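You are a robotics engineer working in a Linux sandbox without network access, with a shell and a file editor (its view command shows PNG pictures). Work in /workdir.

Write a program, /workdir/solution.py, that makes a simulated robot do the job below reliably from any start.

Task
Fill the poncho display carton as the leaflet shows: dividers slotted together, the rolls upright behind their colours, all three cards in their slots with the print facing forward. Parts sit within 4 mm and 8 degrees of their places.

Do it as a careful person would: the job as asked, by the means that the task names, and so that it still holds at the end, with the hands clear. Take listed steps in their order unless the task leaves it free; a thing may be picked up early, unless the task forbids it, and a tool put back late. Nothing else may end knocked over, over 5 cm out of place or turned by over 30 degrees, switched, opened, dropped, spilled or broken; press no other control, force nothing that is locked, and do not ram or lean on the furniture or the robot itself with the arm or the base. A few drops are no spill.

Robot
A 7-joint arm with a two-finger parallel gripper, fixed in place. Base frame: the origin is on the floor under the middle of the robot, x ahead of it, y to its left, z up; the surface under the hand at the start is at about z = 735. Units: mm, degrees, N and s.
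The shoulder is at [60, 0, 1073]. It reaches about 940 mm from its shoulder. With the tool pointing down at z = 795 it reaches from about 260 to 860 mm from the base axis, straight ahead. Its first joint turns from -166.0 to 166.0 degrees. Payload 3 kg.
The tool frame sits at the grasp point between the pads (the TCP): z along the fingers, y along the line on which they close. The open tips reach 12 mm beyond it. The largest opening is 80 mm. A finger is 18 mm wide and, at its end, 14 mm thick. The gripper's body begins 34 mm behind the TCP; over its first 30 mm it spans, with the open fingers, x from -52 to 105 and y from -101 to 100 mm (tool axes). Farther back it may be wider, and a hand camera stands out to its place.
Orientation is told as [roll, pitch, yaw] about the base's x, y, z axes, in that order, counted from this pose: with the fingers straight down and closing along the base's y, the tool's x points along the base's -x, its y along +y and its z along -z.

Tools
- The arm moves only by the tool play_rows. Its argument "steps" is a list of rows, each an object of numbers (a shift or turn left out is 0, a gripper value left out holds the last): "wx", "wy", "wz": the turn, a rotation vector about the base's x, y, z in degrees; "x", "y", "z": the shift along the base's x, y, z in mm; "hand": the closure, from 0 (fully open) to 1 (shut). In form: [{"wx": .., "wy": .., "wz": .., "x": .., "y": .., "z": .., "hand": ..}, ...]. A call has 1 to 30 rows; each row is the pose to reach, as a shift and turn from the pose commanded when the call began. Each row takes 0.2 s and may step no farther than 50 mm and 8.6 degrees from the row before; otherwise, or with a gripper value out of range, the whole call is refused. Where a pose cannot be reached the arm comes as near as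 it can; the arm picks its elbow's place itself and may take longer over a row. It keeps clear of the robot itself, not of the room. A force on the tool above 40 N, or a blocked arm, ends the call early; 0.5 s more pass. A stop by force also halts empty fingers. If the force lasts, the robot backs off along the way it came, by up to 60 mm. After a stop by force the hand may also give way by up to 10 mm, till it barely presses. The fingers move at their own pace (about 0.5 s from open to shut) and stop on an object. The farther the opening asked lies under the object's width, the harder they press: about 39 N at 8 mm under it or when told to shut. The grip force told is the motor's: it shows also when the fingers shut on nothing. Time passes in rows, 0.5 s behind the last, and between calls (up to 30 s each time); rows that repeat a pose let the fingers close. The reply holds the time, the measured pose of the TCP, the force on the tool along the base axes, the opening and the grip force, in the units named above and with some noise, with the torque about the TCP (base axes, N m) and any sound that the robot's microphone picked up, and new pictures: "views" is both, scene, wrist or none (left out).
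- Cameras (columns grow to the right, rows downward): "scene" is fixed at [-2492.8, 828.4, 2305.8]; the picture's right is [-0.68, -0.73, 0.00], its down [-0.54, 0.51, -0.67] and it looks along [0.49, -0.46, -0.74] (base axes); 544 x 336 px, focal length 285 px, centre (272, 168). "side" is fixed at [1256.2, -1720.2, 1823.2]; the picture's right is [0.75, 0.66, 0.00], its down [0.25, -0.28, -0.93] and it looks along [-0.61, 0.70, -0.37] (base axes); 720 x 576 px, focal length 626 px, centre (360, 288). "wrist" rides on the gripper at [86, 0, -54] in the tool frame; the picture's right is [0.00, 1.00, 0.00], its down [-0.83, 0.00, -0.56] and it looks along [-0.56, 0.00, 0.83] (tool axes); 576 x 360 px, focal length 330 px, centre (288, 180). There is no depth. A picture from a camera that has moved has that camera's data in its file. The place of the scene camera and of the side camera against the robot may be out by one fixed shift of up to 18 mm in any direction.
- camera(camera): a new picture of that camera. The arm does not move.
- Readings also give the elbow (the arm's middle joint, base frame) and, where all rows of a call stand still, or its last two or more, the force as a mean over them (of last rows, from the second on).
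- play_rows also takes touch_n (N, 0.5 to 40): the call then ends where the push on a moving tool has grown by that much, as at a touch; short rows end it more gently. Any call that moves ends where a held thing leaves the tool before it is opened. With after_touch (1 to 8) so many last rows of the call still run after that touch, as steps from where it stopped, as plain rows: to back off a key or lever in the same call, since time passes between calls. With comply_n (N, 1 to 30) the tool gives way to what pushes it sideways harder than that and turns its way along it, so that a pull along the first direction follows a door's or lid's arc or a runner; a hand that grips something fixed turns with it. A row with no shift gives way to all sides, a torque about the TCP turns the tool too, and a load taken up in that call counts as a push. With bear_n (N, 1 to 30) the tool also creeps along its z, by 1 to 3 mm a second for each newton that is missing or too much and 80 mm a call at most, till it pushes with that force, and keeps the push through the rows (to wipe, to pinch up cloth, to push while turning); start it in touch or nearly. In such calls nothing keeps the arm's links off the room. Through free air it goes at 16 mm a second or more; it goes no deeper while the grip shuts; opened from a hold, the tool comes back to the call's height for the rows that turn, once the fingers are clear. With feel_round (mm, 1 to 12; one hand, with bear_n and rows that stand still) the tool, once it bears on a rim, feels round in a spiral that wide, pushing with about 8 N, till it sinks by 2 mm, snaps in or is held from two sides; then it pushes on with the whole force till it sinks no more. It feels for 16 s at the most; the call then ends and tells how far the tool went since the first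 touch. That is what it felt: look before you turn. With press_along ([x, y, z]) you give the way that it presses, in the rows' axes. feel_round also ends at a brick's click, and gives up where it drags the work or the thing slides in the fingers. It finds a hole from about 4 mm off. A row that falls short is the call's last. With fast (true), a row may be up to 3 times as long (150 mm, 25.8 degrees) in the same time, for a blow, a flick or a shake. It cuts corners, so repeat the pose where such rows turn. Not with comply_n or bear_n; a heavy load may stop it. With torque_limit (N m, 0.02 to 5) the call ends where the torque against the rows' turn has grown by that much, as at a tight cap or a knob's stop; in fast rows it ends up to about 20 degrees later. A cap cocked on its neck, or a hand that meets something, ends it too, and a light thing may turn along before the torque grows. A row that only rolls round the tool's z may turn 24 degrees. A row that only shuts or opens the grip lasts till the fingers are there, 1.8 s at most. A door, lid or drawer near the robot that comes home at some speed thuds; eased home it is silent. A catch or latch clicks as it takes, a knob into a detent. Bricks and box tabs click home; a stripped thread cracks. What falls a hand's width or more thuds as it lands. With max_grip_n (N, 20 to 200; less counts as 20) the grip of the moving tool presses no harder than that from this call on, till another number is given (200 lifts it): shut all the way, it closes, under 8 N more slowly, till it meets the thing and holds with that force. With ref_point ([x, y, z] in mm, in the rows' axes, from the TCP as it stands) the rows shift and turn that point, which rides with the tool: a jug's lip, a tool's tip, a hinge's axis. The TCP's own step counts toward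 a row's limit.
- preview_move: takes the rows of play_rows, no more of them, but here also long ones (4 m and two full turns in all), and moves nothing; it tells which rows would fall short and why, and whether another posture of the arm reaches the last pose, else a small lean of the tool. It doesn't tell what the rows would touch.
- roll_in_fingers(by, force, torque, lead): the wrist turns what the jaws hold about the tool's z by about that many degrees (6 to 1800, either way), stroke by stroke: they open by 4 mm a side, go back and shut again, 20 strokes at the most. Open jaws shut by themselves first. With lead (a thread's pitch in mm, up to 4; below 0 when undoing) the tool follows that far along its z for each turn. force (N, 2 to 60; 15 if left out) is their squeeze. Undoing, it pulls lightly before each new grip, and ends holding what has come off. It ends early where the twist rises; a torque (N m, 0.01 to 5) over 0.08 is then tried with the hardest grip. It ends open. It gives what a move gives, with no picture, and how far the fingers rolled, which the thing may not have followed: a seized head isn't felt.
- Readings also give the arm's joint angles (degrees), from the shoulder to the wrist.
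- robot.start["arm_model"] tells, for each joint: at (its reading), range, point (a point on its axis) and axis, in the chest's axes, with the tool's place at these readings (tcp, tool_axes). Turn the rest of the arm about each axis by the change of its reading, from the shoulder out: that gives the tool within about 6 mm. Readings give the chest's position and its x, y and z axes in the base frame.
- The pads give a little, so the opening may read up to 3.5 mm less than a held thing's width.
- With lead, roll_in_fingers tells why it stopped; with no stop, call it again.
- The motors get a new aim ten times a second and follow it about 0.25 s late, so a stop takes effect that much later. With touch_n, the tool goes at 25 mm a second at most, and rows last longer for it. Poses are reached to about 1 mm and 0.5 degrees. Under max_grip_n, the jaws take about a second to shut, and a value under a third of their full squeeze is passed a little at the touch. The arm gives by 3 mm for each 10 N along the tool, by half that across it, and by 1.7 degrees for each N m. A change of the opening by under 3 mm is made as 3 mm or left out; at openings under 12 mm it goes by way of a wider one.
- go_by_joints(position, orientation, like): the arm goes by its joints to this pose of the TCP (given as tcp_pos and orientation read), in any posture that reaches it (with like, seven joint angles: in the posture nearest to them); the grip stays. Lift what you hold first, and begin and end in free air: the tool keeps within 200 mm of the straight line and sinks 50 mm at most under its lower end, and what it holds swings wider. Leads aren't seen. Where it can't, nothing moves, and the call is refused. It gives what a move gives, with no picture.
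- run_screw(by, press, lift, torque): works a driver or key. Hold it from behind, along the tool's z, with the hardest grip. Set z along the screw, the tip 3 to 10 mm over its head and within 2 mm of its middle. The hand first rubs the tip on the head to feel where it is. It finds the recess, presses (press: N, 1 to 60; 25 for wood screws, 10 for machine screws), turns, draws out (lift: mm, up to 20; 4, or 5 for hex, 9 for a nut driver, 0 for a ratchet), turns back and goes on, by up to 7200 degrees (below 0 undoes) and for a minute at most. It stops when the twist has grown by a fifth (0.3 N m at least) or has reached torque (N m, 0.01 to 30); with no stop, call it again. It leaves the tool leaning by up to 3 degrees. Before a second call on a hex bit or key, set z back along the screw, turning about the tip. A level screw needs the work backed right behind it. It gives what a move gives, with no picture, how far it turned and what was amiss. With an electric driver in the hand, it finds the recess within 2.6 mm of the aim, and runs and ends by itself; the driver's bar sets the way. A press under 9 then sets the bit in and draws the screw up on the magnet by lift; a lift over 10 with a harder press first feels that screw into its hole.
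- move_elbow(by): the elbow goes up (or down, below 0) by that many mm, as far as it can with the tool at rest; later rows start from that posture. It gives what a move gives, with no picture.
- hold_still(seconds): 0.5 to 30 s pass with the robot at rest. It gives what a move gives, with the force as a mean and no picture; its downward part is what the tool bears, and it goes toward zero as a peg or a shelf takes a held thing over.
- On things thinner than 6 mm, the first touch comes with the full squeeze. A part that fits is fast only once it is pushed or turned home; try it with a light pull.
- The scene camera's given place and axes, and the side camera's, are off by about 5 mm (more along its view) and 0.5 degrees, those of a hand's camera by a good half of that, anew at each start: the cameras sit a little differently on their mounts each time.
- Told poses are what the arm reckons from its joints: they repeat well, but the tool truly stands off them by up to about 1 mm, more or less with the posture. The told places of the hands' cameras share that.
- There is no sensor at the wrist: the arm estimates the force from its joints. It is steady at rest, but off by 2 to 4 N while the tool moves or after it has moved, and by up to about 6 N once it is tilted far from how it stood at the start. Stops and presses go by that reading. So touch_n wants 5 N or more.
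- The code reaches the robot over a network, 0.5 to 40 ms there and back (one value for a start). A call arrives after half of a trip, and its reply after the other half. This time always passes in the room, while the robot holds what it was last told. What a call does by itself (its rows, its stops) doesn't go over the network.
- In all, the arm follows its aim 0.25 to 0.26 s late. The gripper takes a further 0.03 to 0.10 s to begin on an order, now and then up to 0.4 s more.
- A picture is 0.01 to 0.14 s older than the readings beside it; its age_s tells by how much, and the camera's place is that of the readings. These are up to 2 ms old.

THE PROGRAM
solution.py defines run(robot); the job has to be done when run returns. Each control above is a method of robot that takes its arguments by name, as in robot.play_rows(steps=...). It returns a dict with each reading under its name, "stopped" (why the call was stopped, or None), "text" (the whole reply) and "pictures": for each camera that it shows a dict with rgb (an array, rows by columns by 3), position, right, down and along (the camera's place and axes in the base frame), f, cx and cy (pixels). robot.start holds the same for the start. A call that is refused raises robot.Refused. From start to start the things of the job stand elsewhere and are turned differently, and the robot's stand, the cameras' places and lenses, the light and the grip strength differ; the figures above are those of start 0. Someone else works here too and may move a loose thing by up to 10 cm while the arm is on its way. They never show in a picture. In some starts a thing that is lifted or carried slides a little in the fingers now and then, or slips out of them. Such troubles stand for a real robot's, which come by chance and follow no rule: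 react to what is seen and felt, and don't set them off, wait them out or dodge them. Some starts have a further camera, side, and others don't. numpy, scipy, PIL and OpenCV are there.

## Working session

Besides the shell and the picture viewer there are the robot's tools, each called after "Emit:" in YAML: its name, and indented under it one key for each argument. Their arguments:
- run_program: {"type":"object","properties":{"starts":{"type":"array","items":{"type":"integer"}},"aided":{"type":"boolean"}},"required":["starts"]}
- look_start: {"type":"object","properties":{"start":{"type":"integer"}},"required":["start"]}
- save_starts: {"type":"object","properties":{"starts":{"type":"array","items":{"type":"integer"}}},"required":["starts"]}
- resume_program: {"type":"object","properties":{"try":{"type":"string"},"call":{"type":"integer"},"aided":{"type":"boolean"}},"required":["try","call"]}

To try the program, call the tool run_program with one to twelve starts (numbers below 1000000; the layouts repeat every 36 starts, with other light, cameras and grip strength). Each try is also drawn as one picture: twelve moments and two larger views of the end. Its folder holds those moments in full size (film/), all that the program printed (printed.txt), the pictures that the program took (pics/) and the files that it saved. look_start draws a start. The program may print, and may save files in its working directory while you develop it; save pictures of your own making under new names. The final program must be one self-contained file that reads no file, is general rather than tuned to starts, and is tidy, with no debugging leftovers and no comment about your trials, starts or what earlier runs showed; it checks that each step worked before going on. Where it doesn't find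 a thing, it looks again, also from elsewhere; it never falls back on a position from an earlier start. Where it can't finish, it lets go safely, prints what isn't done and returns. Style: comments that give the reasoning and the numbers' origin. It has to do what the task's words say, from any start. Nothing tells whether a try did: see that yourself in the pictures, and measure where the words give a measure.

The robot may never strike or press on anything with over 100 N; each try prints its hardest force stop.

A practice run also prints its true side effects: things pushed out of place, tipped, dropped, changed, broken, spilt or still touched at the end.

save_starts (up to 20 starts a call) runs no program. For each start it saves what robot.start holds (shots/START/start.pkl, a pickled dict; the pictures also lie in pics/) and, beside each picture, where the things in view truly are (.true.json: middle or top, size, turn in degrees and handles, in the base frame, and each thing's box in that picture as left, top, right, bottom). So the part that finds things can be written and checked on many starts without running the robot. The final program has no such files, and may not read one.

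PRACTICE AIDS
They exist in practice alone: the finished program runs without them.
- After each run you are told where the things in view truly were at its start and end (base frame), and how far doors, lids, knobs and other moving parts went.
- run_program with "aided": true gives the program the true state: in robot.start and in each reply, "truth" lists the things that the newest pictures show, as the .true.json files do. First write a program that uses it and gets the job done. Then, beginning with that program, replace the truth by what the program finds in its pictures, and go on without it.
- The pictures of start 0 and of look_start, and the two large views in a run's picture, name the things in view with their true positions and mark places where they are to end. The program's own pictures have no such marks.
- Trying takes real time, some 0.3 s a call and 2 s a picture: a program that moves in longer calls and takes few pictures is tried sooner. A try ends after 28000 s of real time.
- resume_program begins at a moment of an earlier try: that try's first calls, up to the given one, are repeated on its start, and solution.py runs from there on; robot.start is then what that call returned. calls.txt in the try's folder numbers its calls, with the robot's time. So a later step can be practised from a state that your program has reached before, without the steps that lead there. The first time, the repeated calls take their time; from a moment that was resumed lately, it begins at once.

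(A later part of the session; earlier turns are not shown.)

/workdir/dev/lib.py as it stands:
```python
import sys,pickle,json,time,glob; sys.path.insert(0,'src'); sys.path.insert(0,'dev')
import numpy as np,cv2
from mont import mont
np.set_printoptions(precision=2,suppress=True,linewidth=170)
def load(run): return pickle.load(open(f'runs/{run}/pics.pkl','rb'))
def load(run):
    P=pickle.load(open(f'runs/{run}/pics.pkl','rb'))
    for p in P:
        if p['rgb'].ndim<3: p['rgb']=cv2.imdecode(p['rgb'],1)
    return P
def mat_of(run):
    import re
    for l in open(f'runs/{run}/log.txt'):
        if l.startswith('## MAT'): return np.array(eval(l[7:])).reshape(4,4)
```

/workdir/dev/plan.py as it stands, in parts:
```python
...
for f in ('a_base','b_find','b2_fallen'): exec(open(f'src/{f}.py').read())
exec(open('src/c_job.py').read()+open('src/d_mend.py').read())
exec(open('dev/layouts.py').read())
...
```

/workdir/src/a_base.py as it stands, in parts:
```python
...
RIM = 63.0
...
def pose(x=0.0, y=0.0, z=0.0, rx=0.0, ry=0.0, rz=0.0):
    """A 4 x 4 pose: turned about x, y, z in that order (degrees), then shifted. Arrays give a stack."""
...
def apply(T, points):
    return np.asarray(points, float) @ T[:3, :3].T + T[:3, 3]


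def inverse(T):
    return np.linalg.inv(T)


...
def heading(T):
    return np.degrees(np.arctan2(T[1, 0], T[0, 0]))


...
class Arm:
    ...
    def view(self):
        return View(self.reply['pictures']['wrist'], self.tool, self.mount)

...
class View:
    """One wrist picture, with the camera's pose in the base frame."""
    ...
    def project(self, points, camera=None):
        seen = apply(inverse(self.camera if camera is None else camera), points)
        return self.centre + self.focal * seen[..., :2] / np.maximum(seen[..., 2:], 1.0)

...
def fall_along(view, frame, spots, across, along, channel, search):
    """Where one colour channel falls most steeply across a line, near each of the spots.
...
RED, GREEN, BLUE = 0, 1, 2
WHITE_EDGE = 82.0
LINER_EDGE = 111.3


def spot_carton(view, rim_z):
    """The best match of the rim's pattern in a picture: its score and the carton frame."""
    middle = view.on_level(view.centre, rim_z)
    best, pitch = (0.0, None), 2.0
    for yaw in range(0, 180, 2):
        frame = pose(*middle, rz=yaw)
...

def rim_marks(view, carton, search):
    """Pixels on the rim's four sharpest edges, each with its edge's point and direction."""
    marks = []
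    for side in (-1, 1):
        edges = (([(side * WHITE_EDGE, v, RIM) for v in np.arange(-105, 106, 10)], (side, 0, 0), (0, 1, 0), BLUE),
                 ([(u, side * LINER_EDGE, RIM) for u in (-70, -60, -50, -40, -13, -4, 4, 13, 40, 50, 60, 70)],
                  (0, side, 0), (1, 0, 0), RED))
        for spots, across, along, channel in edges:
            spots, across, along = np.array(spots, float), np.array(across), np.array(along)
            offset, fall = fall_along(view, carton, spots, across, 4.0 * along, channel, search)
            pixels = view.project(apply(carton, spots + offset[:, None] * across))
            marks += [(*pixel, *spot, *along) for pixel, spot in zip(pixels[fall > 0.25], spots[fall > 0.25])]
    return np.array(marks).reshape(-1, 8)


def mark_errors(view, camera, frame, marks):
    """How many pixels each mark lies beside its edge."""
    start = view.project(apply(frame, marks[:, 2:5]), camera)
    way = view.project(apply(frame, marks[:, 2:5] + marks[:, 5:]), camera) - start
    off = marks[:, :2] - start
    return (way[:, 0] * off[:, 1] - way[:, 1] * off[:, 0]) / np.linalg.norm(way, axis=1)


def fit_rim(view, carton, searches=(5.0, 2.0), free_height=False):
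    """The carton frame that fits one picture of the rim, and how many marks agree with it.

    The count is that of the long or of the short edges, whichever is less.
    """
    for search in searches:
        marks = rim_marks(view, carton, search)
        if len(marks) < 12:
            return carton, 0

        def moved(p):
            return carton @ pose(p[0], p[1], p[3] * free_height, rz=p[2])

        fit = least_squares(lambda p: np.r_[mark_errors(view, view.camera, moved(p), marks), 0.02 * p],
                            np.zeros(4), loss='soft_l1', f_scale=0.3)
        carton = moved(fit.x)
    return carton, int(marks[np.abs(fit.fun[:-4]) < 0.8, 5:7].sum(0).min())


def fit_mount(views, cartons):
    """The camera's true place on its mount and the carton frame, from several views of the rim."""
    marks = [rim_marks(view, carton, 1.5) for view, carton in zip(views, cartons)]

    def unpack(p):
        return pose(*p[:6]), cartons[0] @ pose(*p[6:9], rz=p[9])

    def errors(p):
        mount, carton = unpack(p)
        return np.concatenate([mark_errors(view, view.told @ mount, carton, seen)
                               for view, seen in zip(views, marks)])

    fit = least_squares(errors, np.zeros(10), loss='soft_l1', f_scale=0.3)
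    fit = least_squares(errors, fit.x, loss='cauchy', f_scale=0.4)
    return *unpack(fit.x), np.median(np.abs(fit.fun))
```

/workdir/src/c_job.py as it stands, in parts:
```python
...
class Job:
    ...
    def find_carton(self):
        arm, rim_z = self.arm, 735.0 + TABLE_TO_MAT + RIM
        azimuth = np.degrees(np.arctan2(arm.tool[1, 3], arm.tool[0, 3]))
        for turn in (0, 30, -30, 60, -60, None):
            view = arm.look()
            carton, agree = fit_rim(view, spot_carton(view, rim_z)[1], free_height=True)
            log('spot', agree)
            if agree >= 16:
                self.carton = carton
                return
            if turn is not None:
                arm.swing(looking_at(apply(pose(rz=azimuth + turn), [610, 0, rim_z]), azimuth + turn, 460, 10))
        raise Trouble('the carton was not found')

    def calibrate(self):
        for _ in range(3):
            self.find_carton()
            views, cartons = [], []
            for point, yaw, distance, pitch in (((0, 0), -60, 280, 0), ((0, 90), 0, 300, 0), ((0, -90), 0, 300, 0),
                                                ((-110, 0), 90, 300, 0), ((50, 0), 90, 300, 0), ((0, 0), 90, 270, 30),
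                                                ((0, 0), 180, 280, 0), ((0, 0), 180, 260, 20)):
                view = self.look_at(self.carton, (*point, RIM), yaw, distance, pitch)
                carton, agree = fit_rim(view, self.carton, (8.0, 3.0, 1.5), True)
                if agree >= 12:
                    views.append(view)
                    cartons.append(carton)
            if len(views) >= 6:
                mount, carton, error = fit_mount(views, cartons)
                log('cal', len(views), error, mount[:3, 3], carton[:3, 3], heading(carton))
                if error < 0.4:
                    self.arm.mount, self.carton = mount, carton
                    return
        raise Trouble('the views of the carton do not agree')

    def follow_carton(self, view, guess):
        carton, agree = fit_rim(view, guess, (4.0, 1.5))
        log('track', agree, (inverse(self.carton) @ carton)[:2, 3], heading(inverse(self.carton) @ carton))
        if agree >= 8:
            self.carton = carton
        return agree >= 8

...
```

```bash
cd /workdir; cat > /tmp/t.py <<'E'
import sys; sys.path.insert(0,'dev')
from lib import *
exec(open('src/a_base.py').read())
P=load('020_start123'); M=mat_of('020_start123')
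for i in (19,20,21,24,25,32,33,37,38,46,47,48,56,57,66,67,76,77,86,87,100,101,115,116):
    if i>=len(P): break
    p=P[i]; V=View(p,p['tool'],p['mount'])
    c,n=fit_rim(V,p['bench'],(10,4,1.5)); d=inverse(p['bench'])@c
    o,f=fall_along(V,M,np.array([(-181.,v,0) for v in (0,100,200,300,400)]),np.array([1,0,0]),np.array([0,4,0]),RED,12)
    o2,f2=fall_along(V,M,np.array([(u,417.,0) for u in (-150,-100,-50,0)]),np.array([0,-1,0]),np.array([4,0,0]),RED,12)
    print(i,n,d[:2,3],round(heading(d),2),o*(f>.2),o2*(f2>.2))
E
python3 /tmp/t.py; sed -n '95,166p' runs/020_start123/log.txt | grep -v "views_round" | cut -c1-200
```

```text
19 20 [-0.58  0.62] 0.11 [-1.3 -1.1 -1.1 -1.1 -1. ] [2.3 2.4 2.5 2.7]
20 19 [0.04 0.92] -0.02 [-0.  -0.5 -0.3 -0.  -0.5] [1.3 1.6 1.6 1.4]
21 7 [0.23 0.35] 0.09 [-0.  -0.  -0.  -0.   0.1] [3.8 3.7 3.8 3.4]
24 20 [-0.77  0.2 ] 0.03 [-1.3 -1.  -1.4 -1.1 -0. ] [-0.  -0.   0.   2.4]
25 17 [-0.02  0.81] 0.07 [-0.4 -0.2 -0.8 -0.7 -0.4] [0.  0.  0.  1.4]
32 20 [-0.79  0.94] 0.06 [-1.2 -0.9 -1.2 -1.  -1.2] [2.  2.  2.3 2.3]
33 20 [0.   0.88] -0.08 [-0.  -0.  -0.  -0.1 -0.2] [1.  1.1 1.2 1.3]
37 20 [-0.77  0.54] 0.01 [-1.1 -0.  -0.  -0.  -0. ] [-0. -0. -0.  0.]
38 20 [0.   0.83] -0.02 [-0.4 -0.1 -0.6 -0.2 -0.8] [0.  0.  0.  1.5]
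46 24 [-0.61  0.85] 0.05 [-1.  -1.  -1.  -1.  -1.1] [ 2.   2.1 -0.  -0. ]
47 24 [-0.35  0.66] -0.02 [-0.2 -0.5 -0.7 -0.  -0.9] [1.3 1.7 1.8 1.6]
48 12 [0.27 0.18] 0.1 [ 0.1  0.1  0.1 -0.1  0.1] [2.1 1.8 3.7 4. ]
56 23 [-0.68  0.28] -0.03 [-1.1 -1.4 -1.5 -0.  -0. ] [-0. -0. -0. -0.]
57 21 [0.01 0.38] -0.0 [-0.6 -0.7 -0.7 -0.  -0. ] [-0. -0. -0. -0.]
66 24 [-0.25  0.42] 0.03 [-0.9 -1.2 -1.  -1.  -1. ] [ 2.   2.1 -0.  -0. ]
67 24 [-0.21  1.09] 0.1 [-0.2 -0.2 -0.2 -7.6 -0.4] [1.3 1.2 1.  1.2]
76 22 [-0.52  0.17] -0.04 [-1.1 -0.9 -1.1 -0.  -0. ] [-0. -0. -0. -0.]
77 21 [0.08 0.48] -0.05 [-0.  -0.6 -0.2 -0.  -0. ] [-0. -0. -0. -0.]
86 24 [-0.31  0.41] 0.08 [-1.1 -0.8 -1.  -0.8 -1. ] [2.2 2.3 0.  0. ]
87 24 [-0.13  1.03] 0.04 [-0.2 -0.6 -0.2  0.  -0.3] [1.6 1.3 1.6 1.8]
100 24 [5.75 1.66] -0.68 [ 5.9  7.   8.2 -1.9 10.6] [-1.5 -1.2 -0.1  0.3]
101 12 [6.17 1.29] -0.6 [  6.    7.3   8.6  10.  -11.2] [1.2 1.4 1.8 2.1]
115 17 [9.68 2.04] -1.12 [10.4  0.   0.   0.   0. ] [-3. -2. -1. -0.]
116 18 [9.01 3.25] -1.15 [ 9.3 10.5 11.9  0.   0. ] [-0. -0. -0. -0.]
74 t=182.2 fit_sheets/restand  p=[-53.8  147.81 123.14] F=[-1.5, -2.0, -0.2] w=80.0 g=0.1 q3=-7.7
75 t=183.1 fit_sheets/restand/look  p=[-54.15 147.74 123.34] F=[-1.5, -2.0, -0.4] w=80.0 g=0.1 q3=-7.7 PIC 28
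76 t=185.8 fit_sheets/restand {'touch_n': 8} p=[-36.04 131.76  91.54] F=[-0.5, -0.7, 0.4] w=80.0 g=0.0 q3=-9.3
## ENTRY [-0.1  -0.58  0.07]
77 t=186.8 fit_sheets/restand/look  p=[-36.12 131.98  91.84] F=[-0.5, -0.6, 0.3] w=80.0 g=0.1 q3=-9.3 PIC 29
78 t=187.9 fit_sheets/restand  p=[-36.96 130.42 107.84] F=[-0.8, -0.6, 0.9] w=72.0 g=0.1 q3=-8.9
79 t=188.7 fit_sheets/restand  p=[-36.4  127.73 123.74] F=[-1.2, -1.5, 0.2] w=63.0 g=0.0 q3=-8.5
80 t=189.4 fit_sheets/restand  p=[-35.55 123.77 139.24] F=[-1.7, -2.4, 0.6] w=54.0 g=0.0 q3=-8.3
81 t=190.6 fit_sheets/restand  p=[-33.07 118.19 152.44] F=[-2.2, -1.4, 0.4] w=46.0 g=0.1 q3=-8.3
82 t=191.3 fit_sheets/restand  p=[-28.62 112.18 166.04] F=[-2.5, -0.6, 0.0] w=38.0 g=0.1 q3=-8.4
83 t=192.5 fit_sheets/restand  p=[-23.53 105.11 178.74] F=[-1.3, -0.9, -1.1] w=29.0 g=0.0 q3=-8.5
84 t=193.2 fit_sheets/restand  p=[-17.8   96.69 189.84] F=[-0.6, -0.7, 0.9] w=19.9 g=0.1 q3=-8.8
85 t=193.9 fit_sheets/restand  p=[ -9.95  87.57 199.74] F=[-2.3, -1.2, -1.1] w=12.0 g=0.0 q3=-9.2
86 t=194.8 fit_sheets/restand/look  p=[-10.02  87.64 199.54] F=[-2.3, -1.1, -1.3] w=12.0 g=0.1 q3=-9.2 PIC 30
87 t=195.7 fit_sheets/restand/grasp/set_jaws {'max_grip_n': 40} p=[-10.02  87.64 199.44] F=[-2.3, -1.1, -1.3] w=0.0 g=19.6 q3=-9.2
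## SCOOP MISSED
88 t=196.6 fit_sheets/restand/let_go/set_jaws {'max_grip_n': 200} p=[-10.09  87.71 199.54] F=[-2.3, -1.1, -1.3] w=22.1 g=0.0 q3=-9.2
89 t=197.9 fit_sheets/restand/let_go  p=[-10.23  86.87 238.54] F=[-0.9, -0.3, 1.3] w=22.1 g=0.2 q3=-8.2
## FIRST [-17.68  39.39  61.87] 0.51
## FOUND [-18.64  44.79  42.85] [-0.21 -0.92 -0.33] [ 0.02 -0.35  0.94] 0.70
## WAYS [1.7  1.7  0.23 0.23]
## OFF [ 108.98 -224.97   45.51] -0.02 -0.10
## RESCUE 77.35 45 50 [ 0.  98.5 12. ] [ 0. -1. -0.] [ 0. -1.  0.] [-0.16 -0.4  -0.9 ]
111 t=287.1 fit_sheets/restand/set_jaws {'max_grip_n': 200} p=[110.69  39.22 321.94] F=[-1.4, 0.2, -1.1] w=50.0 g=0.1 q3=5.9
112 t=288.6 fit_sheets/restand/go/swing  p=[ -8.33 143.51 230.44] F=[-1.9, -0.7, -1.4] w=50.0 g=0.0 q3=-4.8
113 t=289.7 fit_sheets/restand/go  p=[ -7.97 144.   144.64] F=[-0.9, -0.7, -0.4] w=50.0 g=0.0 q3=-3.5
114 t=290.4 fit_sheets/restand  p=[ -7.48 143.65 114.44] F=[-0.4, -2.1, 0.8] w=50.0 g=0.1 q3=-5.0
115 t=291.3 fit_sheets/restand/look  p=[ -7.9  143.65 114.74] F=[-0.7, -2.2, 0.7] w=50.0 g=0.1 q3=-5.0 PIC 41
116 t=294.0 fit_sheets/restand {'touch_n': 8} p=[-14.34 127.31  78.44] F=[-1.6, 0.1, -0.5] w=50.0 g=0.1 q3=-5.0
## ENTRY [ 0.36  0.19 -0.23]
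117 t=294.9 fit_sheets/restand/look  p=[-14.48 127.45  78.64] F=[-1.5, 0.1, -0.4] w=50.0 g=0.0 q3=-5.0 PIC 42
118 t=296.1 fit_sheets/restand  p=[-14.55 120.74  98.14] F=[-1.0, -1.0, -2.3] w=44.9 g=0.0 q3=-4.9
119 t=296.9 fit_sheets/restand  p=[-13.98 112.53 115.04] F=[0.0, -0.9, 1.8] w=40.9 g=0.0 q3=-4.9
120 t=297.6 fit_sheets/restand  p=[-14.83 102.35 132.14] F=[-1.2, -1.2, -1.1] w=35.9 g=0.0 q3=-5.0
121 t=298.8 fit_sheets/restand  p=[-14.9   91.25 147.94] F=[-0.8, -0.4, -0.3] w=31.1 g=0.0 q3=-5.2
122 t=300.0 fit_sheets/restand  p=[-16.31  77.81 162.44] F=[-1.4, -0.2, 0.2] w=26.0 g=0.1 q3=-5.4
123 t=300.7 fit_sheets/restand  p=[-17.58  63.25 174.84] F=[-1.8, -0.6, 0.0] w=22.1 g=0.2 q3=-5.8
124 t=301.4 fit_sheets/restand  p=[-19.56  47.69 186.44] F=[-1.3, 0.5, 0.4] w=17.0 g=0.0 q3=-6.2
125 t=302.6 fit_sheets/restand  p=[-22.1   30.72 195.24] F=[-1.5, -0.8, 0.4] w=12.0 g=0.0 q3=-6.7
126 t=303.5 fit_sheets/restand/look  p=[-22.03  30.79 195.14] F=[-1.5, -0.8, 0.4] w=12.0 g=0.0 q3=-6.7 PIC 43
127 t=304.4 fit_sheets/restand/grasp/set_jaws {'max_grip_n': 40} p=[-21.54  32.13 198.04] F=[-2.9, -0.3, 3.7] w=2.9 g=25.5 q3=-6.7
128 t=306.1 fit_sheets/restand  p=[-22.39  30.44 236.04] F=[-1.1, -1.0, -1.6] w=2.7 g=25.0 q3=-6.1
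129 t=307.1 fit_sheets/restand/look  p=[-22.31  30.51 235.64] F=[-1.1, -1.0, -1.7] w=2.7 g=24.9 q3=-6.1 PIC 44
130 t=308.2 fit_sheets/restand/put_in_stand/level_on_mat/go  p=[-22.1   30.01 320.84] F=[-1.4, -2.0, 1.0] w=2.7 g=24.9 q3=-4.8
131 t=310.4 fit_sheets/restand/put_in_stand/level_on_mat/go/swing  p=[-143.37   -8.82  319.84] F=[-1.9, 0.3, 0.8] w=2.7 g=25.6 q3=0.5
132 t=311.4 fit_sheets/restand/put_in_stand/level_on_mat/go  p=[-144.36   -8.96  254.44] F=[0.3, -0.1, 0.2] w=2.7 g=25.0 q3=0.7
133 t=314.8 fit_sheets/restand/put_in_stand/level_on_mat {'touch_n': 12} p=[-143.79   -8.54  221.44] F=[-0.5, -1.9, 0.9] w=2.7 g=24.8 q3=1.0 STOP: stopped in row 15 touch
## levelled 12.44
134 t=315.9 fit_sheets/restand/put_in_stand/go  p=[-144.57   -9.46  320.24] F=[-1.2, -0.1, -0.6] w=2.5 g=25.2 q3=1.1
135 t=317.6 fit_sheets/restand/put_in_stand/go/swing  p=[-154.15  291.13  319.54] F=[-2.1, -0.3, -1.8] w=2.5 g=24.6 q3=0.7
136 t=318.5 fit_sheets/restand/put_in_stand/go  p=[-154.08  290.78  256.14] F=[-1.6, -0.6, 1.5] w=2.5 g=25.0 q3=1.6
```

```bash
cd /workdir; python3 - <<'E'
p='src/a_base.py'; s=open(p).read()
a=s.index('def rim_marks'); b=s.index('def mark_errors')
s=s[:a]+'''def edge_marks(view, frame, edges, search):
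    """Pixels seen on the edges, each with its edge's point and direction."""
    marks = []
    for spots, across, channel in edges:
        spots, across = np.array(spots, float), np.array(across)
        along = np.abs(across[[1, 0, 2]])
        offset, fall = fall_along(view, frame, spots, across, 4.0 * along, channel, search)
        pixels = view.project(apply(frame, spots + offset[:, None] * across))
        marks += [(*pixel, *spot, *along) for pixel, spot in zip(pixels[fall > 0.25], spots[fall > 0.25])]
    return np.array(marks).reshape(-1, 8)


'''+s[b:]
s=s.replace('''LINER_EDGE = 111.3
''','''LINER_EDGE = 111.3
Edge = namedtuple('Edge', 'spots across channel')
RIM_EDGES = ([Edge([(side * WHITE_EDGE, v, RIM) for v in range(-105, 106, 10)], (side, 0, 0), BLUE) for side in (-1, 1)]
             + [Edge([(u, side * LINER_EDGE, RIM) for u in (-70, -60, -50, -40, -13, -4, 4, 13, 40, 50, 60, 70)],
                     (0, side, 0), RED) for side in (-1, 1)])
MAT_EDGES = [Edge([(-181.5, v, 0) for v in range(100, 401, 15)], (1, 0, 0), RED),
             Edge([(u, 415.0, 0) for u in range(-170, 101, 15)], (0, -1, 0), RED)]
''')
a=s.index('def fit_rim'); b=s.index('def fit_mount')
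s=s[:a]+'''def fit_edges(view, frame, edges, searches, free_height=False):
    """The frame whose edges fit one picture, and how many marks agree with it.

    The count is that of the edges along x or of those along y, whichever is less.
    """
    for search in searches:
        marks = edge_marks(view, frame, edges, search)
        if len(marks) < 12:
            return frame, 0

        def moved(p):
            return frame @ pose(p[0], p[1], p[3] * free_height, rz=p[2])

        fit = least_squares(lambda p: np.r_[mark_errors(view, view.camera, moved(p), marks), 0.02 * p],
                            np.zeros(4), loss='soft_l1', f_scale=0.3)
        frame = moved(fit.x)
    return frame, int(marks[np.abs(fit.fun[:-4]) < 0.8, 5:7].sum(0).min())


'''+s[b:]
s=s.replace("rim_marks(view, carton, 1.5)","edge_marks(view, carton, RIM_EDGES, 1.5)")
open(p,'w').write(s)
p='src/c_job.py'; s=open(p).read()
s=s.replace("fit_rim(view, spot_carton(view, rim_z)[1], free_height=True)","fit_edges(view, spot_carton(view, rim_z)[1], RIM_EDGES, (5.0, 2.0), True)")
s=s.replace("fit_rim(view, self.carton, (8.0, 3.0, 1.5), True)","fit_edges(view, self.carton, RIM_EDGES, (8.0, 3.0, 1.5), True)")
s=s.replace("fit_rim(view, guess, (4.0, 1.5))","fit_edges(view, guess, RIM_EDGES, (4.0, 1.5))")
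open(p,'w').write(s)
E
cat > /tmp/t.py <<'E'
import sys; sys.path.insert(0,'dev')
from lib import *
exec(open('src/a_base.py').read())
R=[]
for d in sorted(glob.glob('runs/014*')+glob.glob('runs/019*')+glob.glob('runs/020*')):
    run=d.split('/')[1]; P=load(run); out=[]
    for who in ('find_mat','see_sheet'):
        p=next(p for p in P if who in p['who'])
        V=View(p,p['tool'],p['mount']); C=p['bench']
        m,n=fit_edges(V,C,MAT_EDGES,(10.,2.)); dd=inverse(C)@m
        out+= [n,*(apply(dd,(-69,275,0))-(-69,275,0))[:2],heading(dd)]
    R.append(out); print(run,np.array(out))
print(np.mean(R,0),np.std(R,0))
E
python3 /tmp/t.py | tail -32; python3 dev/m.py 3 0.9 014_start36:$(python3 -c "
import pickle
P=pickle.load(open('runs/014_start36/pics.pkl','rb')); print(f'{len(P)-6}-{len(P)-1}')")
```

```text
014_start36 [19.    0.8  -0.55 -0.05 19.   -0.19 -0.75 -0.08]
014_start39 [19.    0.73  0.66 -0.03 19.    0.39  0.82  0.01]
014_start43 [19.    0.98  0.05 -0.08 19.    0.18 -0.19 -0.1 ]
014_start45 [19.    0.41 -0.57 -0.07 19.   -0.28 -0.57 -0.04]
014_start47 [19.    0.31  0.05  0.02 19.   -0.6  -0.4  -0.  ]
014_start49 [19.    0.35  0.46  0.   19.   -0.44  0.71 -0.02]
014_start52 [19.    0.64  0.62  0.01 19.   -0.29  0.45 -0.02]
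014_start55 [19.    0.55  0.1  -0.01 19.   -0.43  0.38 -0.03]
014_start56 [19.    0.26 -0.11 -0.   19.    0.17 -0.05  0.04]
014_start58 [19.    0.07  0.05  0.04 19.   -0.6  -0.05 -0.01]
014_start63 [19.    0.18 -0.15 -0.01 19.   -0.3  -0.4  -0.04]
014_start66 [19.    0.03 -0.18  0.01 19.   -0.74 -0.01  0.05]
019_start110 [19.    0.55  0.01 -0.04 19.   -0.37 -0.09 -0.04]
019_start111 [19.    0.54 -0.45 -0.   19.   -0.08 -0.24 -0.04]
019_start112 [19.    0.63  0.55 -0.   19.    0.35  0.88 -0.04]
019_start113 [19.   -0.02  0.1  -0.02 19.   -0.18 -0.05 -0.01]
019_start114 [19.    0.58  0.82 -0.01 19.   -0.28  1.04 -0.02]
019_start115 [19.    0.75  0.21 -0.   19.    0.45  0.05 -0.03]
019_start116 [19.    0.47  0.27 -0.02 19.   -0.33  0.51  0.09]
019_start117 [19.    0.47 -0.02 -0.01 19.    0.11 -0.46 -0.07]
019_start118 [19.    1.09  0.46  0.   19.    0.13  0.   -0.02]
019_start119 [19.    0.23  0.25  0.03 19.   -0.86 -0.61  0.  ]
020_start120 [19.    0.84  0.04 -0.01 19.    0.22 -0.09 -0.  ]
020_start121 [19.    0.5   0.48 -0.   19.   -0.36  0.08 -0.  ]
020_start122 [19.    0.7  -0.04 -0.01 19.    0.03 -0.24 -0.02]
020_start123 [19.    0.77  0.17 -0.05 19.   -0.01 -0.11 -0.1 ]
020_start124 [19.    0.18  0.22  0.05 19.   -0.67  0.24  0.08]
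020_start125 [19.    0.21  0.55 -0.02 19.   -0.32  0.8   0.05]
020_start126 [19.    0.65  0.25  0.01 19.   -0.14  0.19 -0.03]
020_start127 [19.    0.26  0.12 -0.03 19.   -0.62 -0.13 -0.01]
[19.    0.49  0.15 -0.01 19.   -0.2   0.06 -0.01] [0.   0.28 0.34 0.03 0.   0.34 0.46 0.04]
```

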